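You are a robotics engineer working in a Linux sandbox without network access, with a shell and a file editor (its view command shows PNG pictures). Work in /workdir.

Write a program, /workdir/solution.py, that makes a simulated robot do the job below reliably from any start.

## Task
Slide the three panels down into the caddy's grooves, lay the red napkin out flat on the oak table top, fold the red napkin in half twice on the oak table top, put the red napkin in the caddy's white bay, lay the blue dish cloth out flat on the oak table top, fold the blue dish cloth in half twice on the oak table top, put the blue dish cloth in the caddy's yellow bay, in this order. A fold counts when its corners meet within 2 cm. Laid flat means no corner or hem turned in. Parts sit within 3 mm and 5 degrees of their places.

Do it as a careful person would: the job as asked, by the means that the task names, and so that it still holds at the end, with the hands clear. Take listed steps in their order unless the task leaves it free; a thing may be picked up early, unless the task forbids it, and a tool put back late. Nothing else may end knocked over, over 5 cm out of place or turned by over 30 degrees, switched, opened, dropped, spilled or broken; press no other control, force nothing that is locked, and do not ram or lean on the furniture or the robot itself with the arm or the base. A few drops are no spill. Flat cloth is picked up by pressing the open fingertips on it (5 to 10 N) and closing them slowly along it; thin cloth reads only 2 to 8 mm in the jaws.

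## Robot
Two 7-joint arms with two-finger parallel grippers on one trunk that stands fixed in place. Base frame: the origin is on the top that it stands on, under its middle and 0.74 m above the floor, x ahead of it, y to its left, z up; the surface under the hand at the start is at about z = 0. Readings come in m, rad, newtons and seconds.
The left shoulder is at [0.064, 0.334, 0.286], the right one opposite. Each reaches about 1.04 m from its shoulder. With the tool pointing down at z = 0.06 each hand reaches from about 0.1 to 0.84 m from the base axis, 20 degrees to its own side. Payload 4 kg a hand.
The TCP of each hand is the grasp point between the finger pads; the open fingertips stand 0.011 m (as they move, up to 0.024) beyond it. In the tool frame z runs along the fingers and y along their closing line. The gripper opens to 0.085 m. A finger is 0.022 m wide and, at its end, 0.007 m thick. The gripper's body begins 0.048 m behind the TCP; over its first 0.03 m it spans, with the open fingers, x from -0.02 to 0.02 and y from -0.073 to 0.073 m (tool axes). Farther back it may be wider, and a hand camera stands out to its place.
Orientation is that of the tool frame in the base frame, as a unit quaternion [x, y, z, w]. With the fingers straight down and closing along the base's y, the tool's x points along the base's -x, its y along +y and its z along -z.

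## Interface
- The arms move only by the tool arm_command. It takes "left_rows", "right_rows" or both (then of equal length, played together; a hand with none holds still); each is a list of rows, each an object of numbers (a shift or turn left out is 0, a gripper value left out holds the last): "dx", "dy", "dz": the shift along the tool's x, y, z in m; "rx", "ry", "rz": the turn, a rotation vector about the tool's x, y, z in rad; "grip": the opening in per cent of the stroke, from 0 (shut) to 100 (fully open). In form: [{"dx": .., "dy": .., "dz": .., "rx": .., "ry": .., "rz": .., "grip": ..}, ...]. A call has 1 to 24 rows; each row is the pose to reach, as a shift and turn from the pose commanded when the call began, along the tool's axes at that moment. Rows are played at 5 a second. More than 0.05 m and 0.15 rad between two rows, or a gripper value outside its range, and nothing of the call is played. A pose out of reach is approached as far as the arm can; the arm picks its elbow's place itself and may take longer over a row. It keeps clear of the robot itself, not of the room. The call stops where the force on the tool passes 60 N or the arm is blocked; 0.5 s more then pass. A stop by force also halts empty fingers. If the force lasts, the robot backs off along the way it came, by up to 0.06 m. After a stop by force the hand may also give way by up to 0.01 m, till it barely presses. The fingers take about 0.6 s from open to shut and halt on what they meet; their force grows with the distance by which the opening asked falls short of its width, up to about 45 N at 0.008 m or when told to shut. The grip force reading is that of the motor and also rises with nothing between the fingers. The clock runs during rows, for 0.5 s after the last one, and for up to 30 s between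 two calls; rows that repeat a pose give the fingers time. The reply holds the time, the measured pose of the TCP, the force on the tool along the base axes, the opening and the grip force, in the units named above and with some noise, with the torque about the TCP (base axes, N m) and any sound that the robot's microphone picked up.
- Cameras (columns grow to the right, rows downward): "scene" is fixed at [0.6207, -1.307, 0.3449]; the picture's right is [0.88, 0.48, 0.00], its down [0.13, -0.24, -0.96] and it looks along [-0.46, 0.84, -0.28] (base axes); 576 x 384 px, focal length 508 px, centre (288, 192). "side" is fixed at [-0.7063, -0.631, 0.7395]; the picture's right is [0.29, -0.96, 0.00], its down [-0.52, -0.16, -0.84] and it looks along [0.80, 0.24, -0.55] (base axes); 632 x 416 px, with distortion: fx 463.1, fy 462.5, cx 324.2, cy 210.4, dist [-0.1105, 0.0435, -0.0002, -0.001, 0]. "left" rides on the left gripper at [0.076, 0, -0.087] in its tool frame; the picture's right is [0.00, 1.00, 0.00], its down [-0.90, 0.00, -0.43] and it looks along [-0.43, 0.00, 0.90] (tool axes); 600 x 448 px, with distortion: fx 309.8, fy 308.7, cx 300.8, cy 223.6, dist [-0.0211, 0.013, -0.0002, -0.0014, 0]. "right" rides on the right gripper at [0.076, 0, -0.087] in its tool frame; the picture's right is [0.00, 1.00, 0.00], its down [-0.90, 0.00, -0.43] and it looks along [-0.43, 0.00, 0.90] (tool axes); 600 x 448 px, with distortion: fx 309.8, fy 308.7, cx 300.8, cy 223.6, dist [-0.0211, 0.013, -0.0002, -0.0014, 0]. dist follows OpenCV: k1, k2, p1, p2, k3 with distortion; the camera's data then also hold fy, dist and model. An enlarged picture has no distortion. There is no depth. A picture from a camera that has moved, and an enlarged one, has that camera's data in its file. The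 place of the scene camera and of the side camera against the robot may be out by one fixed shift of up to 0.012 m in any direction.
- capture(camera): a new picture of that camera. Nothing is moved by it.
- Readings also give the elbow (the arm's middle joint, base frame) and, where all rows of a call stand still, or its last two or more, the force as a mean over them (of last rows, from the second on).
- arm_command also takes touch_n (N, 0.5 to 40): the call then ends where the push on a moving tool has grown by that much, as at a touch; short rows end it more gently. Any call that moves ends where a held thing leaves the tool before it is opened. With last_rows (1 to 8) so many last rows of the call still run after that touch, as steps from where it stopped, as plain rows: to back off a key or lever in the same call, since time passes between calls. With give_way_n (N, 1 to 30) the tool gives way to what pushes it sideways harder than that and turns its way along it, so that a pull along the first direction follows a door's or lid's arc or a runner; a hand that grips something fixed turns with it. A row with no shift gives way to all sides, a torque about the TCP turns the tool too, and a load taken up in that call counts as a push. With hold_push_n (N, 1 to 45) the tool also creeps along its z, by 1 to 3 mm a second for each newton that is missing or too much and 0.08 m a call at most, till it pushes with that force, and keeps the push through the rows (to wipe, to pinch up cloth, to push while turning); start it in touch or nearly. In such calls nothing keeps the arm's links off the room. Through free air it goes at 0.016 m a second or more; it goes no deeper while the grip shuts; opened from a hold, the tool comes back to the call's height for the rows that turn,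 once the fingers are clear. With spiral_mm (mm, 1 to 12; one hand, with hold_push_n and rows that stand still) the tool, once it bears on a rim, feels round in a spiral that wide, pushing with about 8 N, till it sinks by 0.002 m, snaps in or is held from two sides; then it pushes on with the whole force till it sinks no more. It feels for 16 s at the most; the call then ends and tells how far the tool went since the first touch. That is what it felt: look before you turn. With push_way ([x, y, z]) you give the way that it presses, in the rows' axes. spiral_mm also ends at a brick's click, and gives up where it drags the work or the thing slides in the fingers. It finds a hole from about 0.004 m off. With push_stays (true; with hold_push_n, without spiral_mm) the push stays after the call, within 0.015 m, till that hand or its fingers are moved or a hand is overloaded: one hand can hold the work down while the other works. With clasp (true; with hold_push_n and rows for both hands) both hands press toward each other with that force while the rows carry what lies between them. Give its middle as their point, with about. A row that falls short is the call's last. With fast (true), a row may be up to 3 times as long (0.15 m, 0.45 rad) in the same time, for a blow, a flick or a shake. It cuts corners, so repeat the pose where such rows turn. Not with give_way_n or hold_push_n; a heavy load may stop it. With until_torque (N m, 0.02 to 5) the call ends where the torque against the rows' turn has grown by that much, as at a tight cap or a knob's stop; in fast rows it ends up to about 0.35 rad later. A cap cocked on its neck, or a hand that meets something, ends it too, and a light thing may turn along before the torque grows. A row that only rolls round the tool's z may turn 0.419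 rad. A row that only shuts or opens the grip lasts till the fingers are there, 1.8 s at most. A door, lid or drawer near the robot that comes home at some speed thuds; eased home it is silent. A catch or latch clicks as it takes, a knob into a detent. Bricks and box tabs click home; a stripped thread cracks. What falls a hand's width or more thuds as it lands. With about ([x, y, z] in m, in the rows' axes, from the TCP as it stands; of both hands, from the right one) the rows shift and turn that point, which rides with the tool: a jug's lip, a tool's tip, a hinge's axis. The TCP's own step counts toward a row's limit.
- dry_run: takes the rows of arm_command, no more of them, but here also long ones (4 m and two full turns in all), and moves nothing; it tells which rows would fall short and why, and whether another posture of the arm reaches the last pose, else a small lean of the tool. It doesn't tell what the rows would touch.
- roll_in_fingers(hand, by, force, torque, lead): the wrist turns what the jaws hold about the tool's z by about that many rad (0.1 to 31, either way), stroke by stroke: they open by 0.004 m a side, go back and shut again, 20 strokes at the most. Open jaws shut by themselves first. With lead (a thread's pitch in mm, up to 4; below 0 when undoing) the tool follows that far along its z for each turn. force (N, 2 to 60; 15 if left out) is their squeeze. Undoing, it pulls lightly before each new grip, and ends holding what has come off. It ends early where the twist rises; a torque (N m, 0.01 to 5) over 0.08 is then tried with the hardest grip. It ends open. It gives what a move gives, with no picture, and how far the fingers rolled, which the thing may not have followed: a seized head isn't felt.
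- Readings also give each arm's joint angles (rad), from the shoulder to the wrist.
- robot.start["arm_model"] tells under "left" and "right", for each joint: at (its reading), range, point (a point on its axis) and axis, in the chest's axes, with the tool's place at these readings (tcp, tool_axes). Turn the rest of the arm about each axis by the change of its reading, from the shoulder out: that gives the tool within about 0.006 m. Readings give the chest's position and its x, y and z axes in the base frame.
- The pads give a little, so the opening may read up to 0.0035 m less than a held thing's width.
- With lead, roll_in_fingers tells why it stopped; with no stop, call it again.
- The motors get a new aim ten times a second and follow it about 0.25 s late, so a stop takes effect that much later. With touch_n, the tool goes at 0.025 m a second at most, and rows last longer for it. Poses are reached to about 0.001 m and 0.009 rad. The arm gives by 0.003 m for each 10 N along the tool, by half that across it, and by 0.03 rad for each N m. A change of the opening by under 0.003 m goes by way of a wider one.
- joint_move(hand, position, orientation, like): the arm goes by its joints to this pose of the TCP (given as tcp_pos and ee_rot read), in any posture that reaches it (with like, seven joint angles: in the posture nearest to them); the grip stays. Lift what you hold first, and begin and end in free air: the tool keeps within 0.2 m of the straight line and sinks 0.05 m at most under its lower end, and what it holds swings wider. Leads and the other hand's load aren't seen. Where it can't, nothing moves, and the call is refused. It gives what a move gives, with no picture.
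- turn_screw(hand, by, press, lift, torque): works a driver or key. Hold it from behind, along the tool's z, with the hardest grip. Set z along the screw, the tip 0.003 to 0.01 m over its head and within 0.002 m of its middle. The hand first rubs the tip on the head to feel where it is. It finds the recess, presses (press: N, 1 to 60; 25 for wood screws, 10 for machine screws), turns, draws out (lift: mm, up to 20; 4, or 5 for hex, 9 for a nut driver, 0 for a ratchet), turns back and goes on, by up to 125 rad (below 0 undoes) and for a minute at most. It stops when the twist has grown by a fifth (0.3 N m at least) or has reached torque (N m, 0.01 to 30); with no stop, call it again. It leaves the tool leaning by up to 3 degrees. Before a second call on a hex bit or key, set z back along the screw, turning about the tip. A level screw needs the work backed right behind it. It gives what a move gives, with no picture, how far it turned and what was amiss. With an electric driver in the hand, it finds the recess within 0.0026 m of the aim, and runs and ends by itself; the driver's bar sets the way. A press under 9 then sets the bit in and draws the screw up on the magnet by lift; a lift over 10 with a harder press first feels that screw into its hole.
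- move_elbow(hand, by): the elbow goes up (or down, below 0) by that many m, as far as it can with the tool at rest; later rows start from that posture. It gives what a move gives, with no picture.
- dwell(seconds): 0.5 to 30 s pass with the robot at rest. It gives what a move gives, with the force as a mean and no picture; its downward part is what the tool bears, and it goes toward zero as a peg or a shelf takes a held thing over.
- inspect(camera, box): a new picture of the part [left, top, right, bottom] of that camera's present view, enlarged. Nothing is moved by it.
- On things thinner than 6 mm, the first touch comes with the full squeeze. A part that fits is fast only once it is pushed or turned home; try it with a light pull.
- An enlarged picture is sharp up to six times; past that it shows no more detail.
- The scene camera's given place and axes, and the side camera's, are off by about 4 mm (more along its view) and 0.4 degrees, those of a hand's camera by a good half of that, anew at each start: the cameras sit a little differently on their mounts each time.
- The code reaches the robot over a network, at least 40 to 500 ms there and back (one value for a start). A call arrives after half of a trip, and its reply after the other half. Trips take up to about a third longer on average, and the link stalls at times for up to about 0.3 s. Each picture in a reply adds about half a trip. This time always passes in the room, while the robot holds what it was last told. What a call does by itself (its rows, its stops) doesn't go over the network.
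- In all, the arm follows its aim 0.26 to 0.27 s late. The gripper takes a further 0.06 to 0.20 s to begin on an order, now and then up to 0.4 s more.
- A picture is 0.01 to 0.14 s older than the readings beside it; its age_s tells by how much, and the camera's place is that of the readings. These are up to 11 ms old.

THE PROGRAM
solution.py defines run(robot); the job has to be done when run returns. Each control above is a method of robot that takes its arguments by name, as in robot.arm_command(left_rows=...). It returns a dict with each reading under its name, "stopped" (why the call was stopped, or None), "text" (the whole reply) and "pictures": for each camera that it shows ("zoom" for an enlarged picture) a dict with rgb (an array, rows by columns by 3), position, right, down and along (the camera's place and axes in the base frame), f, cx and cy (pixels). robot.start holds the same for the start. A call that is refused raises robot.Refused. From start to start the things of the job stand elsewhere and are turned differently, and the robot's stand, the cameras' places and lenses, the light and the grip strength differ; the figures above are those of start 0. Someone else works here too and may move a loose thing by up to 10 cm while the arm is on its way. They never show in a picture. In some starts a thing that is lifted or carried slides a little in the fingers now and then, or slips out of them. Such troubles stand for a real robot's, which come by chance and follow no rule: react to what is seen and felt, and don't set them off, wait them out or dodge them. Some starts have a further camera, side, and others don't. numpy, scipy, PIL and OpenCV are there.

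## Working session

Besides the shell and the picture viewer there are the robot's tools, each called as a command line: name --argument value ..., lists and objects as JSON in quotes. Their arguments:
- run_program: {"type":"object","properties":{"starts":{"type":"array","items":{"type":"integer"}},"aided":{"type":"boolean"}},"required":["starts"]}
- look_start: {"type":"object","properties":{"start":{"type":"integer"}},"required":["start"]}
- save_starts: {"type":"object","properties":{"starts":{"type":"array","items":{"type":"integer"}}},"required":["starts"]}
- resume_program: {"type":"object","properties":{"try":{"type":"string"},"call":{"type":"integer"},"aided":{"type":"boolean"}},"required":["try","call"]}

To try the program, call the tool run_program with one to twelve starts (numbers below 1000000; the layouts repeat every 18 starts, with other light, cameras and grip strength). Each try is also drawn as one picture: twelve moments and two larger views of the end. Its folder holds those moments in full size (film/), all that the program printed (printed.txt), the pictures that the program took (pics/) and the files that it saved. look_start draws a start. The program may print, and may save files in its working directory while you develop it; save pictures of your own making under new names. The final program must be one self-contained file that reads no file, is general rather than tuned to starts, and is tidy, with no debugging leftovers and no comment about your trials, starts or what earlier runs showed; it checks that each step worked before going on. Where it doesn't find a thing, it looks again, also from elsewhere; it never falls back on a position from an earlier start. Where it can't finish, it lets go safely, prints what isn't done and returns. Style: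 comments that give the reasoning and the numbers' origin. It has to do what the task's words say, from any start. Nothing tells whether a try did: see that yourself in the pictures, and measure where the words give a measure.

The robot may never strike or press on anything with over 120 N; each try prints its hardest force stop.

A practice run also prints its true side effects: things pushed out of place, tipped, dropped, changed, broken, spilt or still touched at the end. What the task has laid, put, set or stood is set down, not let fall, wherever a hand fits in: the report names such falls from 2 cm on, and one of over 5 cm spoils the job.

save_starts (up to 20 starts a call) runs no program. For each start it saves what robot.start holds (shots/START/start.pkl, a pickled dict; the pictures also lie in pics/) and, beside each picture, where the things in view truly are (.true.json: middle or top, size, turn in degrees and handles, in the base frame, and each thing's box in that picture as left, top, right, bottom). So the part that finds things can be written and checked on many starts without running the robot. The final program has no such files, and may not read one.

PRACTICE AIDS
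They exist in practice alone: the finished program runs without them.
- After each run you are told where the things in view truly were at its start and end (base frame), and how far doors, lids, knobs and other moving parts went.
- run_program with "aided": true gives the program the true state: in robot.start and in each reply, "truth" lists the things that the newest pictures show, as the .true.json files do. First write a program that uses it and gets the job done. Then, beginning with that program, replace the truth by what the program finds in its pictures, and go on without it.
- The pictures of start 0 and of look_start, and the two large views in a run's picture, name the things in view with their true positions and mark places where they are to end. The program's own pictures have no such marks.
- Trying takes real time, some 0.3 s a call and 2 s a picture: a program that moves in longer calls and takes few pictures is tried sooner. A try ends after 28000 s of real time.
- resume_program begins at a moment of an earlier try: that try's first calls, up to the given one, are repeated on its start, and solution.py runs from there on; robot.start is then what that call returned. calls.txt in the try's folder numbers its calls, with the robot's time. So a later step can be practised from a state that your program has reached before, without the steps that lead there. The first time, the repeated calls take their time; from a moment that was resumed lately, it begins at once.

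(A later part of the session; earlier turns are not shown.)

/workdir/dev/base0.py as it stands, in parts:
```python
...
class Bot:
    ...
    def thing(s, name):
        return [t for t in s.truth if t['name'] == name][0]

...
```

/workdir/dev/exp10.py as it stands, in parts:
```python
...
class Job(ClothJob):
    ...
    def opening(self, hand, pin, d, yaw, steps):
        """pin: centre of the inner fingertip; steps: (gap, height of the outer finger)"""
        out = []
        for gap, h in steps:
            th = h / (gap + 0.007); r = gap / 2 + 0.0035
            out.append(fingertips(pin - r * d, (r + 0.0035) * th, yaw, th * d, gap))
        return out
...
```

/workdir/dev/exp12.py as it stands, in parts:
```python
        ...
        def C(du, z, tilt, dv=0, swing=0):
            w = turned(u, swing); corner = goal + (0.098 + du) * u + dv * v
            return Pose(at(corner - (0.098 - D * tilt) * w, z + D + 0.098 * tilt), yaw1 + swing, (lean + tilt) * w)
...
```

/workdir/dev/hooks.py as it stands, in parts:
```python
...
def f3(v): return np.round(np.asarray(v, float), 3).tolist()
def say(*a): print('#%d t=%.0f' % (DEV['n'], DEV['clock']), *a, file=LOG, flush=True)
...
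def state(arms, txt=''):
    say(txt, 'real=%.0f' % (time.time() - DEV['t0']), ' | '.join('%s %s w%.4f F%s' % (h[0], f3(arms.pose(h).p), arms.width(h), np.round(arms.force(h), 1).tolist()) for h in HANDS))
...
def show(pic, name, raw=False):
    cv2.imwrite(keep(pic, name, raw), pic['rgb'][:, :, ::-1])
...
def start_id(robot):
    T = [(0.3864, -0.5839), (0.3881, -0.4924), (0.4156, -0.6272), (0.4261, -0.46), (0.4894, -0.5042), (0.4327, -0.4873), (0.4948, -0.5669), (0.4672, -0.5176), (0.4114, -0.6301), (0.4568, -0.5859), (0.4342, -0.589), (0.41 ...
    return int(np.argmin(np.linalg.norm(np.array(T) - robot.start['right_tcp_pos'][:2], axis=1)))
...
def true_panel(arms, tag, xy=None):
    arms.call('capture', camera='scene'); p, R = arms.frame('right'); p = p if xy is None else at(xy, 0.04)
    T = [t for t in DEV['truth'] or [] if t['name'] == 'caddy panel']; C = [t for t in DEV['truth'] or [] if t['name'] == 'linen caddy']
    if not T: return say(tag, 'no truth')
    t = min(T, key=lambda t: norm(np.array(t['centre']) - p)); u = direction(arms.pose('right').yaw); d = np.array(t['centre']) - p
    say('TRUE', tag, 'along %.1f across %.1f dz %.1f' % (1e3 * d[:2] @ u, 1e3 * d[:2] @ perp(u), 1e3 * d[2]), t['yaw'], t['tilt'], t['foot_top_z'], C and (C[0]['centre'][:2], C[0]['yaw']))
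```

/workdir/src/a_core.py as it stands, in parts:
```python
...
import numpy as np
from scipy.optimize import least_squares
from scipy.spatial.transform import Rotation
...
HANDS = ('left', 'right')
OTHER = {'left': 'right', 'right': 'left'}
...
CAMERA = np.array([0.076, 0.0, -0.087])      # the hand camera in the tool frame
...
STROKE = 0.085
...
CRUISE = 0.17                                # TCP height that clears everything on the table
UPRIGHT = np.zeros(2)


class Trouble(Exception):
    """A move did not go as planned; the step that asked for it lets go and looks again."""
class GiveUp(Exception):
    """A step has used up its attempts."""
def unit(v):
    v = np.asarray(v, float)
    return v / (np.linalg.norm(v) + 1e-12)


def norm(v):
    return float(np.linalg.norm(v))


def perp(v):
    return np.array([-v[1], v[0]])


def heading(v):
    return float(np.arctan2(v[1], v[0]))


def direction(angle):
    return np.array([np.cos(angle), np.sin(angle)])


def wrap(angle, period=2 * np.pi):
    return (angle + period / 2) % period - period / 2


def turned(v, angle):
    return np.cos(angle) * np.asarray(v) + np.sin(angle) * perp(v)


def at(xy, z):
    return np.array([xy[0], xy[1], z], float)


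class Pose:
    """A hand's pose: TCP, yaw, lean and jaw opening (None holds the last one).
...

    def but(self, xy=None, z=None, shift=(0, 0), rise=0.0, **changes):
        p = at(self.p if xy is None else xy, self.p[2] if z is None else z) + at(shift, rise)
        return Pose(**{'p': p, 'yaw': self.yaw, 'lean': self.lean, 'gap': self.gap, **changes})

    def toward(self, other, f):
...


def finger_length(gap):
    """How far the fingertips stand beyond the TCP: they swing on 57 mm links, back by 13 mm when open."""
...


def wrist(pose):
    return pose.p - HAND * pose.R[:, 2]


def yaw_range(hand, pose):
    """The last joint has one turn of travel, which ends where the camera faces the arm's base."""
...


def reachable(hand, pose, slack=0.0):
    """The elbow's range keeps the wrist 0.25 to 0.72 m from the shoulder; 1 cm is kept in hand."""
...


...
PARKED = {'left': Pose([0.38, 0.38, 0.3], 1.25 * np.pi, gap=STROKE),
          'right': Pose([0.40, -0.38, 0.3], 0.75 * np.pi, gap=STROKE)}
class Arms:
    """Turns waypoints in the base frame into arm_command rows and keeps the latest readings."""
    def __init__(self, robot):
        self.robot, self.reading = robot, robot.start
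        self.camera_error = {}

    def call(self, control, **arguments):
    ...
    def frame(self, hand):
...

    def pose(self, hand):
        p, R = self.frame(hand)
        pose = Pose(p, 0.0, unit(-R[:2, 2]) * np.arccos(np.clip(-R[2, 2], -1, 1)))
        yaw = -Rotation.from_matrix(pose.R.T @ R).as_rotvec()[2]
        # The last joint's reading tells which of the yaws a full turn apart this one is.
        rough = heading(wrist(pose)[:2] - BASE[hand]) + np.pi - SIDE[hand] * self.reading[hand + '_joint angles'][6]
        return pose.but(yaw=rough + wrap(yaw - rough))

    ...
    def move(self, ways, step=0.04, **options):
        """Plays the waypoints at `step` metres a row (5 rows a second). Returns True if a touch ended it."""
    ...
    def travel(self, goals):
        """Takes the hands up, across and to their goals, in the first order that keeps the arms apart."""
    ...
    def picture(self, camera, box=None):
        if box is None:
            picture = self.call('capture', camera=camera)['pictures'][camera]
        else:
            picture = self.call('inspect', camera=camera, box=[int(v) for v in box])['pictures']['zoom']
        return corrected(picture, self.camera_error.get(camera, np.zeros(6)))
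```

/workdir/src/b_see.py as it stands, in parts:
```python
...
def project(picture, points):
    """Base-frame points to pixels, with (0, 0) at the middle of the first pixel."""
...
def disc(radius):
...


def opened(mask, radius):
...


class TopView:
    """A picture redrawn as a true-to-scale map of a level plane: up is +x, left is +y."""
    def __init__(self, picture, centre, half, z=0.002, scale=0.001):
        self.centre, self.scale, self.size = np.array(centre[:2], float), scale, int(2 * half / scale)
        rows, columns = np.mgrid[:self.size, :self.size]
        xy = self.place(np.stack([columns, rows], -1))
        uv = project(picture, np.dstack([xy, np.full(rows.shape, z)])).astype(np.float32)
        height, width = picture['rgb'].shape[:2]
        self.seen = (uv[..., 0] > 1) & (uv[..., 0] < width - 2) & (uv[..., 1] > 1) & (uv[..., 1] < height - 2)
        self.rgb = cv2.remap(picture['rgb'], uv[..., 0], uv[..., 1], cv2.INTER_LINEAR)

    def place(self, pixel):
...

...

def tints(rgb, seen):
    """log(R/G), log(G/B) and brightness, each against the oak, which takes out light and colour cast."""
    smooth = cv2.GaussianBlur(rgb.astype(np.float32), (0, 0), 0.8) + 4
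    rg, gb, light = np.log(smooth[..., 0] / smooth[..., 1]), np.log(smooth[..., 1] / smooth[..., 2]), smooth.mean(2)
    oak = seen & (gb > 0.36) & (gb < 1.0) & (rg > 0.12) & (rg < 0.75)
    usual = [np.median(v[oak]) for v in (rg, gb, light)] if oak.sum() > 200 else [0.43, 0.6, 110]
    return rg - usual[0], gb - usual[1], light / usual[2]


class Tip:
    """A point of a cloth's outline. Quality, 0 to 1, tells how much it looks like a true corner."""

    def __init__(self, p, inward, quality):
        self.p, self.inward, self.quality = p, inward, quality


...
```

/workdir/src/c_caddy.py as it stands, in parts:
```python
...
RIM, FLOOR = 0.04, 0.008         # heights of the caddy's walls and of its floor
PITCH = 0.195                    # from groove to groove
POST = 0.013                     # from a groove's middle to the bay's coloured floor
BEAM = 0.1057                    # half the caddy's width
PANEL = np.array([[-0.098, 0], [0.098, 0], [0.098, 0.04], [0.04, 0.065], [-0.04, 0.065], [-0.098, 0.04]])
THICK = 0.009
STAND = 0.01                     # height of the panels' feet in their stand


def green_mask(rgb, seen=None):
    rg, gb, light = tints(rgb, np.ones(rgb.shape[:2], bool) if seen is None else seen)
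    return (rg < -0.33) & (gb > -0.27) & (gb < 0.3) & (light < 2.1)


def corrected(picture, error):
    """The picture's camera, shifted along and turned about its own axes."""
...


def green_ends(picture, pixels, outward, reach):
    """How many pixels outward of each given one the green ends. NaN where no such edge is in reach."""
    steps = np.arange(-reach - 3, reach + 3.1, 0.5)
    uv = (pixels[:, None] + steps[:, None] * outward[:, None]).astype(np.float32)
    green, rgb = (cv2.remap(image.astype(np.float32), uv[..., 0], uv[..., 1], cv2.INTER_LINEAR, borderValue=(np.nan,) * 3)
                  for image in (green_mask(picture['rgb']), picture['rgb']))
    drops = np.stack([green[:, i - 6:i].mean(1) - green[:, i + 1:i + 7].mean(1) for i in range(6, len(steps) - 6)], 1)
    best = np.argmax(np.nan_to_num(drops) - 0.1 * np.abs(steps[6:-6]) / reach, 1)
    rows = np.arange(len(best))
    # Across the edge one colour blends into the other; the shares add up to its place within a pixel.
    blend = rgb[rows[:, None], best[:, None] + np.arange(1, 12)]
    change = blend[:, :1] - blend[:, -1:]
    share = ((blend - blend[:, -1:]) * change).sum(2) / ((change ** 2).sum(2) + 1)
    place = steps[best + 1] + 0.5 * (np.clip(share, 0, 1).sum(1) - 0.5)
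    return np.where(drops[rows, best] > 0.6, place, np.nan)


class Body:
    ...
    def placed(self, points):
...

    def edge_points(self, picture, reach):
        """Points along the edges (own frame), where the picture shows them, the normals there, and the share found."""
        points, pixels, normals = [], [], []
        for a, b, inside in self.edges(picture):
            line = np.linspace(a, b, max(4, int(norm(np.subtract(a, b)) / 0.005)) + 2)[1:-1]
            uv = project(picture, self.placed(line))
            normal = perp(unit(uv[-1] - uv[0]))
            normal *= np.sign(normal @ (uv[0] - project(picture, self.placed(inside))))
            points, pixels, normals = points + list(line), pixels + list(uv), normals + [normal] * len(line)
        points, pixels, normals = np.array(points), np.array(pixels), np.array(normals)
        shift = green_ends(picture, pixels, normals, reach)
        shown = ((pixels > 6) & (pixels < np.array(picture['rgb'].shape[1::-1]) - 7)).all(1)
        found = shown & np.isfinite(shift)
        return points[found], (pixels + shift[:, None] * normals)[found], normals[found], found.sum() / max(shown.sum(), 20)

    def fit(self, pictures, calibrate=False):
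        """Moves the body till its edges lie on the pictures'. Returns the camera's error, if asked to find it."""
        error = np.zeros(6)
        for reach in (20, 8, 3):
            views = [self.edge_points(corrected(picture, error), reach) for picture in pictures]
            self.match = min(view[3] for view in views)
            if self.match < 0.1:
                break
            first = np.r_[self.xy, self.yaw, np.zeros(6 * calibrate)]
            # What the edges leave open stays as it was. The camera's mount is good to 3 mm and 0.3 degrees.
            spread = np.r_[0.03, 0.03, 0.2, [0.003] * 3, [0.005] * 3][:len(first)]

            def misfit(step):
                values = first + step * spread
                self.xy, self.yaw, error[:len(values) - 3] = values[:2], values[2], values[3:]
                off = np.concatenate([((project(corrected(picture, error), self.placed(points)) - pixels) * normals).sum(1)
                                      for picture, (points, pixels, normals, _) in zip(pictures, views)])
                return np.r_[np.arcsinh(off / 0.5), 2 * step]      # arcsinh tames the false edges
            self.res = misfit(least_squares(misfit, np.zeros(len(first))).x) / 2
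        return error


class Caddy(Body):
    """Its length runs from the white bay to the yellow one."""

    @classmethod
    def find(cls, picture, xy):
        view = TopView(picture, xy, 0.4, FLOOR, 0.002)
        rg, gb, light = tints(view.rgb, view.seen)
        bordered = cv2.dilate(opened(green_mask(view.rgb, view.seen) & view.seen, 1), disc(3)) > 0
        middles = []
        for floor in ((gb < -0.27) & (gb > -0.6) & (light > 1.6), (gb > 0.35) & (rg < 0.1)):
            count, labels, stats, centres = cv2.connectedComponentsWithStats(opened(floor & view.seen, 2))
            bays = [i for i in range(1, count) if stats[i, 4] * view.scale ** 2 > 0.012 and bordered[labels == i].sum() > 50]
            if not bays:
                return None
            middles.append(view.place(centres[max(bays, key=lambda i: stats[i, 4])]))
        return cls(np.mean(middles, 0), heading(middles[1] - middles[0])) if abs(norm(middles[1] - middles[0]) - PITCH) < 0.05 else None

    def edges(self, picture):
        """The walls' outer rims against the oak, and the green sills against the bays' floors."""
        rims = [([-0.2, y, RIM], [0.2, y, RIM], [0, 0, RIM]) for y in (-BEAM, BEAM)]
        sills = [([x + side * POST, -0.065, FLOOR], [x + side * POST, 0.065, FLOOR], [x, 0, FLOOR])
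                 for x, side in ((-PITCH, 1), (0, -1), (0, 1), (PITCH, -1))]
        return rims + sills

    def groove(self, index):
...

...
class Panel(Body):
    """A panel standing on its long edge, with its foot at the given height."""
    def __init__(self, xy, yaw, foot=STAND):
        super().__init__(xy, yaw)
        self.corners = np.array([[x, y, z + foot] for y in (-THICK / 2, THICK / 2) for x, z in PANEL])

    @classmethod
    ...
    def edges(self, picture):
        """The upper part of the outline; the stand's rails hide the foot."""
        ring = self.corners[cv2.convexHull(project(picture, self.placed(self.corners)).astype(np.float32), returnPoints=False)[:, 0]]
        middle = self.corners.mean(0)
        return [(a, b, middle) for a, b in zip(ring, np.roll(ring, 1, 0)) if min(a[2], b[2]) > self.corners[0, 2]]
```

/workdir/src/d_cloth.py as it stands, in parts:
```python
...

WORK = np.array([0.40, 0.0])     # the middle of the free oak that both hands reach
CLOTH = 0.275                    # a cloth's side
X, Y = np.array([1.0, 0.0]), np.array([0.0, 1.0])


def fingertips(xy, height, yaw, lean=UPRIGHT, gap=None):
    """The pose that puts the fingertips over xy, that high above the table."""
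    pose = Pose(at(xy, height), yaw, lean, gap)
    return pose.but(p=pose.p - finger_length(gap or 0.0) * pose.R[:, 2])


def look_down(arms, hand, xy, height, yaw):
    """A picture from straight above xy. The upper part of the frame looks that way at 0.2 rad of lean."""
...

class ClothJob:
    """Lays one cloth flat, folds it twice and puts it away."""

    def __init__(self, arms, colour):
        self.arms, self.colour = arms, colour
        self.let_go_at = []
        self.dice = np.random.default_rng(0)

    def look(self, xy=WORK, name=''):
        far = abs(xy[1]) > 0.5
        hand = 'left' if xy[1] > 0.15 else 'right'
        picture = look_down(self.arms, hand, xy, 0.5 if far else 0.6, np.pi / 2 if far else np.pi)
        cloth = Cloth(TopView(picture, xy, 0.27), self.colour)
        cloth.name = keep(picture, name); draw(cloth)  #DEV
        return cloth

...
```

```bash
cd /workdir && python3 - <<'E'
s=open('src/b_see.py').read()
old=s[s.index("def tints(rgb, seen):"):s.index("class Tip:")]
new='''def tints(rgb, oak=(0, 0, 1)):
    """log(R/G), log(G/B) and brightness. Taken against the oak's, they are free of light and colour cast."""
    smooth = cv2.GaussianBlur(rgb.astype(np.float32), (0, 0), 0.8) + 4
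    return (np.log(smooth[..., 0] / smooth[..., 1]) - oak[0], np.log(smooth[..., 1] / smooth[..., 2]) - oak[1],
            smooth.mean(2) / oak[2])


def oak_tints(rgb, seen=True):
    rg, gb, light = tints(rgb)
    oak = seen & (gb > 0.36) & (gb < 1.0) & (rg > 0.12) & (rg < 0.75)
    return [np.median(v[oak]) for v in (rg, gb, light)] if oak.sum() > 200 else [0.43, 0.6, 110]


'''
s=s.replace(old,new).replace("rg, gb, light = tints(view.rgb, view.seen)","rg, gb, light = tints(view.rgb, oak_tints(view.rgb, view.seen))")
s=s.replace("""        self.rgb = cv2.remap(picture['rgb'], uv[..., 0], uv[..., 1], cv2.INTER_LINEAR)
""","""        self.uv, self.rgb = uv, cv2.remap(picture['rgb'], uv, None, cv2.INTER_LINEAR)

    def redrawn(self, mask):
        return cv2.remap(mask.astype(np.uint8), self.uv, None, cv2.INTER_NEAREST)
""")
open('src/b_see.py','w').write(s)

s=open('src/a_core.py').read()
s=s.replace("self.camera_error = {}\n","self.camera_error, self.oak = {}, {}\n")
s=s.replace("""        return corrected(picture, self.camera_error.get(camera, np.zeros(6)))
""","""        # A camera's first picture is a wide one; a later close-up may show too little oak to go by.
        oak = self.oak.setdefault(camera, oak_tints(picture['rgb']))
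        return corrected({**picture, 'oak': oak}, self.camera_error.get(camera, np.zeros(6)))

    def look_down(self, hand, xy, height, yaw):
        \"\"\"A picture from above xy, or as near to there as the arm gets. The frame's upper part is clear of the fingers.\"\"\"
        pose = Pose(at(xy, height), yaw, 0.2 * direction(yaw), STROKE)
        pose = pose.but(p=pose.p - pose.R @ CAMERA)
        for _ in range(30):
            if not reachable(hand, pose):
                pose = pose.but(shift=0.01 * unit(PARKED[hand].p[:2] - pose.p[:2]), yaw=np.clip(pose.yaw, *yaw_range(hand, pose)))
        self.travel({hand: pose, OTHER[hand]: PARKED[OTHER[hand]]})
        self.move({hand: pose})      # one row at rest, so that picture and readings agree
        return self.picture(hand, [122, 0, 478, 266])

    def bear(self, hand, way, push):
        \"\"\"Plays the waypoints while the tool keeps up that push straight down.\"\"\"
        self.move({hand: way}, hold_push_n=push, push_way=(-self.frame(hand)[1][2]).tolist())
""")
s=s.replace('''def wrist(pose):''','''def fingertips(xy, height, yaw, lean=UPRIGHT, gap=None):
    """The pose that puts the fingertips over xy, that high above the table."""
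    pose = Pose(at(xy, height), yaw, lean, gap)
    return pose.but(p=pose.p - finger_length(gap or 0.0) * pose.R[:, 2])


def wrist(pose):''')
s=s.replace('''    def but(self, xy''','''    @classmethod
    def from_axes(cls, p, R, gap=None):
        pose = cls(p, 0.0, unit(-R[:2, 2]) * np.arccos(np.clip(-R[2, 2], -1, 1)), gap)
        return pose.but(yaw=-Rotation.from_matrix(pose.R.T @ R).as_rotvec()[2])

    def but(self, xy''')
s=s.replace('''        p, R = self.frame(hand)
        pose = Pose(p, 0.0, unit(-R[:2, 2]) * np.arccos(np.clip(-R[2, 2], -1, 1)))
        yaw = -Rotation.from_matrix(pose.R.T @ R).as_rotvec()[2]
''','''        pose = Pose.from_axes(*self.frame(hand))
''').replace("pose.but(yaw=rough + wrap(yaw - rough))","pose.but(yaw=rough + wrap(pose.yaw - rough))")
s=s.replace("UPRIGHT = np.zeros(2)\n","UPRIGHT = np.zeros(2)\nX, Y = np.array([1.0, 0.0]), np.array([0.0, 1.0])\nWORK = np.array([0.41, 0.0])                 # the middle of the free oak that both hands reach\n")
s=s.replace("from scipy.optimize import least_squares","from scipy.optimize import least_squares, minimize")
open('src/a_core.py','w').write(s)

s=open('src/d_cloth.py').read()
a=s.index("WORK = np.array"); b=s.index("class ClothJob")
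s=s[:a]+"CLOTH = 0.275                    # a cloth's side\n\n\n"+s[b:]
s=s.replace("look_down(self.arms, hand","self.arms.look_down(hand")
open('src/e_cloth.py','w').write(s)
import os; os.remove('src/d_cloth.py')

s=open('src/c_caddy.py').read()
s=s.replace('''def green_mask(rgb, seen=None):
    rg, gb, light = tints(rgb, np.ones(rgb.shape[:2], bool) if seen is None else seen)
''','''def green_mask(picture):
    rg, gb, light = tints(picture['rgb'], picture['oak'])
''').replace("green_mask(picture['rgb'])","green_mask(picture)")
s=s.replace("tints(view.rgb, view.seen)","tints(view.rgb, picture['oak'])").replace("green_mask(view.rgb, view.seen) & view.seen","view.redrawn(green_mask(picture))")
s=s.replace("self.res = misfit(least_squares(misfit, np.zeros(len(first))).x) / 2","misfit(least_squares(misfit, np.zeros(len(first))).x)")
s=s.replace('''    def edge_points(self''','''    def solids(self):
        """The corners of each of its blocks, in the base frame."""
        return [self.placed([[x, y, z] for x in xs for y in ys for z in (0, top)]) for xs, ys, top in self.blocks]

    def height(self, xy):
        """Its height at these places, with a margin of 1.5 mm round each block."""
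        x, y = (xy - self.xy) @ self.along, (xy - self.xy) @ perp(self.along)
        return np.max([top * (np.abs(x - np.mean(xs)) < np.ptp(xs) / 2 + 0.0015) * (np.abs(y - np.mean(ys)) < np.ptp(ys) / 2 + 0.0015)
                       for xs, ys, top in self.blocks], 0)

    def edge_points(self''')
s=s.replace('''    """Its length runs from the white bay to the yellow one."""
''','''    """Its length runs from the white bay to the yellow one."""

    # Blocks (x range, y range, top): the sills, the walls and the posts are green; the last is the floor.
    blocks = ([((x - POST, x + POST), (-BEAM, BEAM), FLOOR) for x in (-PITCH, 0, PITCH)]
              + [((-PITCH, PITCH), (side * 0.096, side * BEAM), RIM) for side in (-1, 1)]
              + [((x - POST, x + POST), (side * 0.085, side * BEAM), RIM) for x in (-PITCH, 0, PITCH) for side in (-1, 1)]
              + [((-PITCH, PITCH), (-BEAM, BEAM), FLOOR)])
''')
s=s.replace('''        self.corners = np.array([[x, y, z + foot] for y in (-THICK / 2, THICK / 2) for x, z in PANEL])
''','''        self.foot, self.corners = foot, PANEL_CORNERS + [0, 0, foot + TALL / 2]
        self.blocks = [((-LONG / 2, LONG / 2), (-THICK / 2, THICK / 2), foot + TALL)]
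''')
s=s.replace('''PANEL = np.array([[-0.098, 0], [0.098, 0], [0.098, 0.04], [0.04, 0.065], [-0.04, 0.065], [-0.098, 0.04]])
THICK = 0.009
''','''LONG, THICK, TALL = 0.196, 0.009, 0.065      # a panel; its top is level over 80 mm and slopes to 40 mm at the ends
PANEL_CORNERS = np.array([[side * x, y, z - TALL / 2] for x, z in ((LONG / 2, 0), (LONG / 2, 0.04), (0.04, TALL))
                          for side in (-1, 1) for y in (-THICK / 2, THICK / 2)])
''')
a=s.index("    @classmethod\n    def find_all"); b=s.index("    def edges(self, picture):\n        \"\"\"The upper")
s=s[:a]+s[b:]
s=s.replace("if min(a[2], b[2]) > self.corners[0, 2]]","if min(a[2], b[2]) > self.foot + 0.01]")
s+='''
    def solids(self):
        return [self.placed(self.corners)]


class Stand(Body):
    """The wooden stand: a plate with a pair of rails for each of its three slots, 46 mm apart."""

    blocks = [((-0.1, 0.1), (-0.07, 0.07), STAND)] + [((-0.075, 0.075), (y - 0.013, y + 0.013), 0.024) for y in (-0.046, 0, 0.046)]


def shadow(picture, solids):
    """The mask that convex solids cover in a picture."""
    mask = np.zeros(picture['rgb'].shape[:2], np.uint8)
    for corners in solids:
        cv2.fillConvexPoly(mask, cv2.convexHull((16 * project(picture, corners)).astype(np.int32)), 1, shift=4)
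    return mask


def other_green(picture, solids):
    """The green in a picture that the known solids do not account for."""
    return green_mask(picture) & (cv2.dilate(shadow(picture, solids), disc(3)) == 0)


def green_patches(picture, xy, solids, z):
    """Middle, length (a vector), width and area of each patch of other green near xy, taken to be at height z."""
    view = TopView(picture, xy, 0.35, z)
    patches = []
    for contour in cv2.findContours(opened(view.redrawn(other_green(picture, solids)), 2), cv2.RETR_EXTERNAL, cv2.CHAIN_APPROX_SIMPLE)[0]:
        box = view.place(cv2.boxPoints(cv2.minAreaRect(contour)))
        width, length = sorted((box[1] - box[0], box[2] - box[1]), key=norm)
        patches.append((box.mean(0), length, norm(width), cv2.contourArea(contour) * view.scale ** 2))
    return sorted(patches, key=lambda patch: -patch[3])


def fit_fallen(pictures, solids, xy, yaw):
    """Middle and axes (length, thickness, foot to top) of a panel that lies anyhow near xy.

    It takes the pose whose outline covers the most of the other green, and the least of what is
    not green, in all pictures. Returns also the share of that green which it covers."""
    worth = [other_green(picture, solids) - 0.7 * ~green_mask(picture) for picture in pictures]
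    sums = [np.pad(np.cumsum(image, 1), ((0, 0), (1, 0))).astype(np.float32) for image in worth]
    steps = (np.arange(24) + 0.5)[:, None, None] / 24

    def pose(v):
        return at(xy, 0.025) + 0.01 * v[:3], Rotation.from_euler('ZYX', [yaw + 0.1 * v[3], 0.1 * v[4], 0.3 * v[5]]).as_matrix()

    def cost(v):
        middle, axes = pose(v)
        corners = middle + PANEL_CORNERS @ axes.T
        total = 0.0
        for picture, running in zip(pictures, sums):      # the sum over a polygon, from running sums along its outline
            ring = cv2.convexHull(project(picture, corners).astype(np.float32))[:, 0]
            sides = np.roll(ring, -1, 0) - ring
            uv = (ring + steps * sides + [0.5, 0]).astype(np.float32)
            total += cv2.remap(running, uv, None, cv2.INTER_LINEAR, borderMode=cv2.BORDER_REPLICATE).mean(0) @ sides[:, 1]
        return 3e5 * max(0.0, -corners[:, 2].min()) - total

    def search(v, rounds):
        simplex = np.vstack([v, v + np.eye(6)])
        return minimize(cost, v, method='Nelder-Mead', options={'initial_simplex': simplex, 'maxfev': rounds, 'xatol': 0.02, 'fatol': 2})

    tries = [search(np.array([x, 0, 0.5, 0, 0, roll / 0.3]), 250) for roll in np.arange(8) * np.pi / 4 for x in (0,)]
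    for _ in range(2):
        tries = [search(result.x, 350) for result in sorted(tries, key=lambda result: result.fun)[:3]]
    best = min(tries, key=lambda result: result.fun)
    return pose(best.x) + (-best.fun / max(1, sum((image > 0).sum() for image in worth)),)
'''
open('src/c_caddy.py','w').write(s)
E
cat > src/d_panels.py <<'E'
# ---------------------------------------------------------------------------------------------
# Panels. Only the right hand reaches the caddy.
# ---------------------------------------------------------------------------------------------

GRIP_HEIGHT = TALL - 0.012       # TCP above a held panel's foot: the whole pad lies on it
PASS = 0.028                     # opening that passes over a panel and between its neighbours
OVERVIEWS = ((0.17, -0.66), (0.2, -0.8), (0.3, -0.5), (0.45, -0.7), (0.4, -0.2), (0.4, 0.1))
CLEAR_SPOT = np.array([0.42, -0.12])      # free oak, where a panel is set down to be taken anew


def gripper_points(gap):
    """Points on fingers, knuckles and camera housing (tool frame), at that opening."""
    tip, half = finger_length(gap), gap / 2
    slabs = [(0.011, half, half + 0.007, tip), (0.011, half, half + 0.009, tip - 0.015), (0.011, half, half + 0.016, tip - 0.033),
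             (0.02, half, half + 0.03, -0.04), (0.02, 0.0, 0.073, -0.055)]
    points = [[x, side * y, z] for wide, inner, outer, z in slabs for side in (-1, 1)
              for x in np.linspace(-wide, wide, 5) for y in np.linspace(inner, outer, 4)]
    return np.array(points + [[x, y, -0.06] for x in (0.05, 0.08, 0.11) for y in (-0.03, 0, 0.03)])


class PanelJob:
    """Slides the three panels into the caddy's grooves."""

    def __init__(self, arms):
        self.arms, self.caddy, self.stand = arms, None, None
        self.filled, self.standing = set(), []

    def look(self, xy, height=0.5, yaw=np.pi / 2):
        picture = self.arms.look_down('right', xy, height, yaw)
        show(picture, 'look', True)  #DEV
        return picture

    def find_caddy(self):
        """Finds the caddy. Views half a turn apart also tell how the hand camera sits on its mount."""
        for xy in OVERVIEWS:
            pictures = [self.look(xy, 0.6)]
            caddy = Caddy.find(pictures[0], xy)
            if caddy is not None:
                pictures += [self.look(caddy.xy, 0.5, yaw) for yaw in (1.45 * np.pi, 0.5 * np.pi)]
                error = caddy.fit(pictures, calibrate=True)
                if caddy.match > 0.5:
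                    self.caddy = caddy
                    self.arms.camera_error['right'] = self.arms.camera_error.get('right', 0) + error
                    return
        raise GiveUp('the caddy is not to be seen')

    def look_at_caddy(self, along=0.0):
        picture = self.look(self.caddy.groove(along))
        self.caddy.fit([picture])
        if self.caddy.match < 0.5:
            self.find_caddy()
            picture = self.look(self.caddy.groove(along))
        return picture

    def in_groove(self, index):
        return Panel(self.caddy.groove(index), self.caddy.yaw + np.pi / 2, FLOOR)

    def is_seated(self, index):
        """Seen at a slant, a panel's top stands out against oak or floor; 3 mm too high, it misses by a pixel or two."""
        picture = self.look_at_caddy(0.65 * np.sign(self.caddy.along[0]) * (index == 0))
        share = self.in_groove(index).edge_points(picture, 2)[3]
        say('seated?', index, share)  #DEV
        return share > 0.55

    def known(self):
        return [self.in_groove(index) for index in self.filled] + self.standing

    def known_green(self):
        return self.caddy.solids()[:-1] + [solid for panel in self.known() for solid in panel.solids()]

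    def standing_at(self, picture, xy, yaw):
        """The panel that stands near xy, in the stand or on the table, or None."""
        in_stand = self.stand is None or norm(xy - CLEAR_SPOT) > 0.2
        panel = Panel(xy, yaw, STAND if in_stand else 0.0)
        panel.fit([picture])
        return panel if panel.match > 0.6 else None

    def survey(self, places):
        """Looks at these places in turn till a panel is found. Returns a standing one, or the patch of a fallen one."""
        for xy in places:
            picture = self.look(xy, 0.5 if xy is places[0] else 0.6)
            shown = [panel for panel in self.standing if norm(panel.xy - xy) < 0.15]
            self.standing = [panel for panel in self.standing if panel not in shown]
            self.standing += filter(None, (self.standing_at(picture, panel.xy, panel.yaw) for panel in shown))
            for middle, length, width, _ in green_patches(picture, xy, self.known_green(), STAND + 0.045):
                if 0.17 < norm(length) < 0.23 and width < 0.045:
                    self.standing += filter(None, [self.standing_at(picture, middle, heading(length))])
            if self.stand is None and len(self.standing) == 3:
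                self.stand = Stand(np.mean([panel.xy for panel in self.standing], 0), self.standing[0].yaw)
            patches = green_patches(picture, xy, self.known_green(), 0.02)
            say('survey', f3(xy), len(self.standing), [round(p[3] * 1e4, 1) for p in patches])  #DEV
            if patches and patches[0][3] > 0.0008:
                return patches[0]
            if self.standing and (len(self.standing) + len(self.filled) >= 3 or xy is places[-1]):
                return None
        raise GiveUp('no panel is to be seen')

    def holds(self, hand, width):
        return abs(self.arms.width(hand) - width + 0.001) < 0.004      # the pads give a little

    def take(self, panel, lean):
        """Grips a standing panel at the middle of its top and draws it up."""
        yaw = np.pi + wrap(panel.yaw, np.pi)

        def grip(rise, gap=None):
            return Pose(at(panel.xy, panel.foot + GRIP_HEIGHT + rise), yaw, -lean * direction(yaw), gap)
        self.arms.travel({'right': grip(0.055, PASS)})
        self.arms.move({'right': grip(0.055)})
        before = panel.xy.copy()
        panel.fit([self.arms.picture('right')])
        if panel.match < 0.6 or norm(panel.xy - before) > 0.008:
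            raise Trouble('the panel is not where it was')
        yaw = np.pi + wrap(panel.yaw, np.pi)
        if self.arms.move({'right': [grip(0.04), grip(0)]}, step=0.01, touch_n=5):
            raise Trouble('the fingers met something')
        self.arms.move({'right': [grip(0, gap) for gap in (0.02, 0.012, 0, 0)]})
        if not self.holds('right', THICK):
            raise Trouble('the grip missed the panel')
        self.standing.remove(panel)
        self.arms.move({'right': grip(0.03)}, step=0.015)

    def slide_in(self, index, lean):
        """One end first, as there is about 0.5 mm of play and a push on one end turns the panel in the pads.

        The end under the camera goes in 8 mm lower and 5 mm short of its groove's back. Drawn up to
        that back, it brings the other end over its groove. The loose caddy yields by what is left."""
        arms = self.arms
        yaw = np.pi / 2 + wrap(self.caddy.yaw, np.pi)
        out, tilt = -direction(yaw), 0.04
        corner = self.caddy.groove(index) + (LONG / 2 - 0.005) * out

        def pose(z, aside=0.0, swing=0.0, tilt=tilt):
            """With the leading corner at height z, and the other end swung round it."""
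            u = turned(out, swing / LONG)
            return Pose(at(corner + aside * perp(out) - (LONG / 2 - GRIP_HEIGHT * tilt) * u, z + GRIP_HEIGHT + LONG / 2 * tilt),
                        yaw + swing / LONG, (lean + tilt) * u)

        def height():
            return arms.pose('right').p[2] - pose(0).p[2]

        def lower(z):
            return arms.move({'right': pose(z)}, step=0.004, touch_n=2.5)

        sweep = np.array([0.25, 0.5, 0.75, 1, 1, 0.65, 0.35, 0, -0.25, -0.5, -0.75, -1, -1, -0.5, 0, 0])
        arms.travel({'right': pose(RIM + 0.03)})
        dev_carry(self)  #DEV
        arms.move({'right': pose(RIM + 0.03)})
        if self.caddy.edge_points(arms.picture('right'), 4)[3] < 0.4:
            raise Trouble('the caddy is not where it was')
        rim = None      # the height at which the second end rests on the rim
        for attempt in range(9):
            if not lower((RIM - 0.016 if rim is None else rim - 0.007)):
                break
            arms.bear('right', [arms.pose('right')] * 4, 2.5)
            z, twist = height(), np.array(arms.reading['right_ft_torque'][:2]) @ perp(out)
            say('slide', attempt, 'z %.1f T %.2f' % (1e3 * (z - RIM), twist))  #DEV
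            if twist < -0.08:       # the leading end bears: feel sideways for its groove
                arms.bear('right', [pose(z, aside=(0.002 + 0.0003 * attempt) * s) for s in sweep], 2.5)
            elif twist > 0.06 or z < RIM - 0.008:
                if rim is not None:
                    arms.bear('right', [pose(z, swing=(0.002 + 0.0003 * attempt) * s) for s in sweep], 2.5)
                    if height() < rim - 0.004:
                        break
                rim, z = z if rim is None else rim, z + 0.001
                arms.move({'right': pose(z)})
                start, corner = arms.pose('right').p[:2], corner + 0.011 * out
                arms.move({'right': pose(z)}, step=0.0012, touch_n=2)
                corner = corner + ((arms.pose('right').p[:2] - start) @ out - 0.011) * out
                say('  drawn %.1f' % (1e3 * (arms.pose('right').p[:2] - start) @ out))  #DEV
        else:
            raise Trouble('the panel does not enter')
        arms.move({'right': [pose(height(), tilt=0), pose(FLOOR - 0.005, tilt=0)]}, step=0.004, touch_n=10)
        true_panel(arms, 'seat')  #DEV
        self.release('right', PASS)

    def release(self, hand, gap):
        now = self.arms.pose(hand)
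        half_way = (gap + self.arms.width(hand)) / 2
        self.arms.move({hand: [now.but(gap=half_way), now.but(gap=gap), now, now.but(p=now.p - 0.05 * now.R[:, 2])]}, step=0.025)

    def set_down(self, hand, pose, gap):
        """Takes what the hand holds to that pose, lowers it till it bears and lets go."""
        self.arms.travel({hand: pose.but(z=0.13), OTHER[hand]: PARKED[OTHER[hand]]})
        self.arms.move({hand: pose.but(z=0.022)}, step=0.005, touch_n=8)
        self.release(hand, gap)

    def grips_on_fallen(self, middle, axes):
        """Grips (cost, pose, width, kind) on a panel that lies anyhow: over its foot and top edge, or on its faces."""
        along, normal, up = axes.T
        around = [self.caddy] + self.known() + [self.stand] * (self.stand is not None)
        grips = []
        for closing, width, down, reach in ((up, TALL, normal, THICK / 2), (normal, THICK, up, TALL / 2)):
            down, gap = -down * np.sign(down[2]), min(width + 0.018, STROKE)
            points = gripper_points(gap)
            for x in (0, 0.02, -0.02, 0.034, -0.034, 0.05, -0.05, 0.065, -0.065):
                cut = max(0.0, abs(x) - 0.05) * 0.43       # what the top's slope takes off the height there
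                for pitch in (0.0, 0.3, -0.3):
                    for depth in (0.024, 0.016, 0.011, 0.0075) if width == TALL else (0.035, 0.027, 0.02):
                        for side in (1, -1):
                            z = np.cos(pitch) * down + np.sin(pitch) * along
                            R = np.stack([np.cross(side * closing, z), side * closing, z], 1)
                            tips = middle + x * along - cut / 2 * up + (depth - reach) * down
                            pose = Pose.from_axes(tips - finger_length(gap) * z, R, gap)
                            pose = pose.but(yaw=yaw_range('right', pose)[0] + (pose.yaw - yaw_range('right', pose)[0]) % (2 * np.pi))
                            if z[2] > -0.6 or not all(reachable('right', p) for p in (pose, pose.but(z=CRUISE))):
                                continue
                            body = pose.p + points @ R.T
                            sunk = max(0.0, (np.max([thing.height(body[:, :2]) for thing in around], 0) - body[:, 2]).max())
                            # Top edge at the tool's -y and gripped off its middle, it can be handed over at once.
                            ready = width == TALL and side < 0 and pitch == 0 and abs(x) == 0.034 and abs(normal[2]) > 0.995
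                            cost = 300 * sunk + 10 * abs(x) + abs(pitch) + z[2] - 10 * depth - ready
                            grips.append((cost, pose, width - cut, x if ready else None))
        return grips

    def rescue(self, patch):
        """Picks up a panel that has fallen or jammed, and gets it a step nearer to standing on clear oak."""
        xy, length = patch[:2]
        pictures = [self.look(xy + shift, 0.45) for shift in (-0.11 * X - 0.03 * Y, 0.11 * X - 0.03 * Y, 0.1 * Y)]
        middle, axes, share = fit_fallen(pictures, self.known_green(), xy, heading(length))
        grips = self.grips_on_fallen(middle, axes)
        dev_fallen(self, pictures, middle, axes, share, grips)  #DEV
        if not grips:
            raise Trouble('the fallen panel is out of reach')
        _, pose, width, offset = min(grips, key=lambda grip: grip[0] + 0.3 * np.random.random())
        back = -pose.R[:, 2]
        self.arms.travel({'right': pose.but(p=pose.p + 0.06 * back)})
        self.arms.move({'right': [pose.but(p=pose.p + 0.02 * back), pose.but(p=pose.p - 0.002 * back)]}, step=0.006, touch_n=5)
        now = self.arms.pose('right')
        now = now.but(p=now.p + 0.001 * back)
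        self.arms.move({'right': [now.but(p=now.p + (finger_length(max(gap, width)) - finger_length(pose.gap)) * back, gap=gap)
                                  for gap in (pose.gap - 0.006, pose.gap - 0.012, width, width - 0.015, width - 0.015) if gap > -1]})
        state(self.arms, 'rescue grip')  #DEV
        if self.arms.width('right') < width - 0.012 or self.arms.width('right') < 0.004:
            raise Trouble('the grip missed the panel')
        self.arms.move({'right': self.arms.pose('right').but(rise=0.04)}, step=0.01)
        if offset is not None:
            return self.hand_over(pose.R.T @ (middle - now.p))
        # Laid flat with its top edge to the left it is ready for that grip; one held upright just stands.
        held = pose.R.T @ axes
        if width > 0.03:
            face = np.sign(axes[2, 1])
            lying = Pose.from_axes(at(CLEAR_SPOT, 0), np.array([[-face, 0, 0], [0, 0, 1], [0, face, 0]]) @ held.T)
            self.set_down('right', lying.but(yaw=np.pi + wrap(lying.yaw - np.pi, np.pi)), STROKE)
        else:
            self.set_down('right', Pose(at(CLEAR_SPOT, 0), np.pi, UPRIGHT if axes[2, 2] > 0 else 0.5 * Y), 0.06)

    def hand_over(self, middle):
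        """The right hand turns a panel that it holds by its edges upright; the left takes it and stands it up."""
        upright = Pose(at(CLEAR_SPOT + 0.09 * Y, 0.15), np.pi, -np.pi / 2 * Y)
        self.arms.travel({'right': upright.but(z=CRUISE, lean=UPRIGHT), 'left': PARKED['left']})
        self.arms.move({'right': upright})
        p, R = self.arms.frame('right')
        spot = p + R @ (middle + [0.018 * np.sign(middle[0]), 0, 0])      # 52 mm from the right hand's finger
        grip = Pose(at(spot, spot[2] - TALL / 2 + GRIP_HEIGHT), np.pi if spot[0] > p[0] else 0.1 + 0 * np.pi, gap=0.035)
        grip = grip.but(yaw=np.pi)
        self.arms.move({'left': [grip.but(shift=0.12 * Y, rise=0.08), grip.but(rise=0.06)]})
        self.arms.move({'left': grip}, step=0.01, touch_n=5)
        self.arms.move({'left': [self.arms.pose('left').but(gap=gap) for gap in (0.025, 0.015, 0, 0)]})
        state(self.arms, 'handed')  #DEV
        if not self.holds('left', THICK):
            raise Trouble('the left hand missed the panel')
        self.release('right', STROKE)
        self.arms.move({'right': [upright.but(shift=-0.12 * Y), PARKED['right'].but(z=0.2, yaw=np.pi)]})
        self.set_down('left', Pose(at(CLEAR_SPOT + 0.06 * Y, 0), np.pi), 0.05)

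    def free_hands(self):
        """After trouble: what a hand still holds is set down on clear oak."""
        for hand in HANDS:
            pose = self.arms.pose(hand)
            if 0.004 < self.arms.width(hand) < 0.075 and self.arms.reading[hand + '_grip_force'] > 5:
                self.arms.move({hand: pose.but(rise=0.04)}, step=0.01)
                self.set_down(hand, Pose(at(CLEAR_SPOT, 0), np.pi), min(self.arms.width(hand) + 0.04, STROKE))

    def run(self):
        self.find_caddy()
        places = [np.array(OVERVIEWS[1])]
        for _ in range(16):
            try:
                self.free_hands()
                if self.standing:
                    places = [np.mean([panel.xy for panel in self.standing], 0)] + places
                patch = self.survey(places + [np.array(xy) for xy in OVERVIEWS])
                places = []
                if patch is not None:
                    self.rescue(patch)
                    places = [CLEAR_SPOT]
                    continue
                index = min({-1, 0, 1} - self.filled, key=lambda index: self.caddy.groove(index)[0])
                yaw = np.pi / 2 + wrap(self.caddy.yaw, np.pi)
                # Close to its own base the arm needs the wrist tipped outward, in the panel's plane.
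                lean = next((lean for lean in np.arange(0, 0.6, 0.05)
                             if reachable('right', Pose(at(self.caddy.groove(index), 0.06), yaw, -lean * direction(yaw)))), 0.0)
                self.take(min(self.standing, key=lambda panel: (panel.foot, norm(panel.xy - self.caddy.xy))), lean)
                self.slide_in(index, lean)
                if self.is_seated(index):
                    self.filled.add(index)
                else:
                    places = [self.caddy.groove(index)]
                if len(self.filled) == 3:
                    return
            except Trouble as trouble:
                say('TROUBLE', trouble); state(self.arms, 'grip force %s' % self.arms.reading['right_grip_force'])  #DEV
                places = [self.arms.pose('right').p[:2], CLEAR_SPOT]
                self.free_hands()
                self.look_at_caddy()
        raise GiveUp('%d of the panels are in their grooves' % len(self.filled))
E
cat >> dev/hooks.py <<'E'
def dev_carry(job): pass
def dev_fallen(job, pictures, middle, axes, share, grips):
    ims = []; g = min(grips, key=lambda g: g[0]) if grips else None
    for pic in pictures:
        im = pic['rgb'].copy(); C = project(pic, middle + PANEL_CORNERS @ axes.T)
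        cv2.polylines(im, [cv2.convexHull(C.astype(np.int32))], True, (255, 0, 255), 1)
        if g is not None:
            for u in project(pic, g[1].p + gripper_points(g[1].gap)[:40] @ g[1].R.T): cv2.circle(im, tuple(u.astype(int).tolist()), 1, (0, 255, 255), -1)
        ims.append(im)
    show(dict(rgb=np.hstack(ims)), 'fallen')
    T = [t for t in DEV['truth'] or [] if t['name'] == 'caddy panel']; t = min(T, key=lambda t: norm(t['centre'] - middle), default=None)
    say('FALLEN', f3(middle), 'normal', np.round(axes[:, 1], 2), 'up', np.round(axes[:, 2], 2), 'share %.2f' % share, 'cost', g and (round(g[0], 2), g[2], g[3]), 'true', t and (t['centre'], t['tilt']))
E
cat > dev/exp13.py <<'E'

def run(robot):
    a = Arms(robot); job = PanelJob(a); k = start_id(robot); rng = np.random.default_rng(k + SEED); left = [2]
    take = job.take
    def take2(panel, lean):
        take(panel, lean)
        if left[0] and panel.foot > 0 and rng.random() < 0.75:
            left[0] -= 1; index = min({-1, 0, 1} - job.filled, key=lambda i: job.caddy.groove(i)[0]); yaw = np.pi / 2 + wrap(job.caddy.yaw, np.pi)
            p = a.pose('right'); up = p.but(z=CRUISE); over = Pose(at(job.caddy.groove(index), CRUISE), yaw, -lean * direction(yaw)); f = rng.random() * 1.4 - 0.2
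            way = [p.toward(up, 0.5 + rng.random() / 2)] if f < 0 else [up, up.toward(over, min(f, 1))] + [over.but(z=0.13)] * int(f > 1)
            say('DROP f=%.2f' % f); a.move({'right': way + [way[-1].but(gap=0.02)] * 3}); raise Trouble('dropped')
    job.take = take2
    try: job.run()
    except GiveUp as g: print('GIVEUP', g)
    print('filled', len(job.filled))
SEED = 0
E
python3 dev/build.py dev/exp13.py; cat >> dev/lib.py <<'E'
_load = load
def load(f):
    p = _load(f); p.setdefault('oak', oak_tints(p['rgb'])); return p
E
R=runs/012_start0; python3 dev/mock.py 0 $R/p001* $R/p005* $R/p002* $R/p003* $R/p002* $R/p003* $R/p002* $R/p003* | cut -c1-200 | head -20
```

```text
1295 lines
GIVEUP the caddy is not to be seen
filled 0
#13 t=25 survey [0.2, -0.8] 3 []
#16 t=29 TROUBLE the panel is not where it was
#16 t=29 grip force 0.0 real=2 l [0.38, 0.38, 0.3] w0.0850 F[0.6, 0.4, 0.4] | r [0.09, -0.759, 0.118] w0.0280 F[0.1, -0.4, 0.5]
#22 t=37 survey [0.075, -0.803] 3 []
#25 t=41 TROUBLE the panel is not where it was
#25 t=41 grip force 0.0 real=3 l [0.38, 0.38, 0.3] w0.0850 F[0.6, 0.4, 0.4] | r [0.09, -0.759, 0.118] w0.0280 F[0.1, -0.4, 0.5]
#31 t=48 survey [0.075, -0.803] 3 []
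#34 t=52 TROUBLE the panel is not where it was
#34 t=52 grip force 0.0 real=4 l [0.38, 0.38, 0.3] w0.0850 F[0.6, 0.4, 0.4] | r [0.09, -0.759, 0.118] w0.0280 F[0.1, -0.4, 0.5]
#55 t=75 END real=6
```

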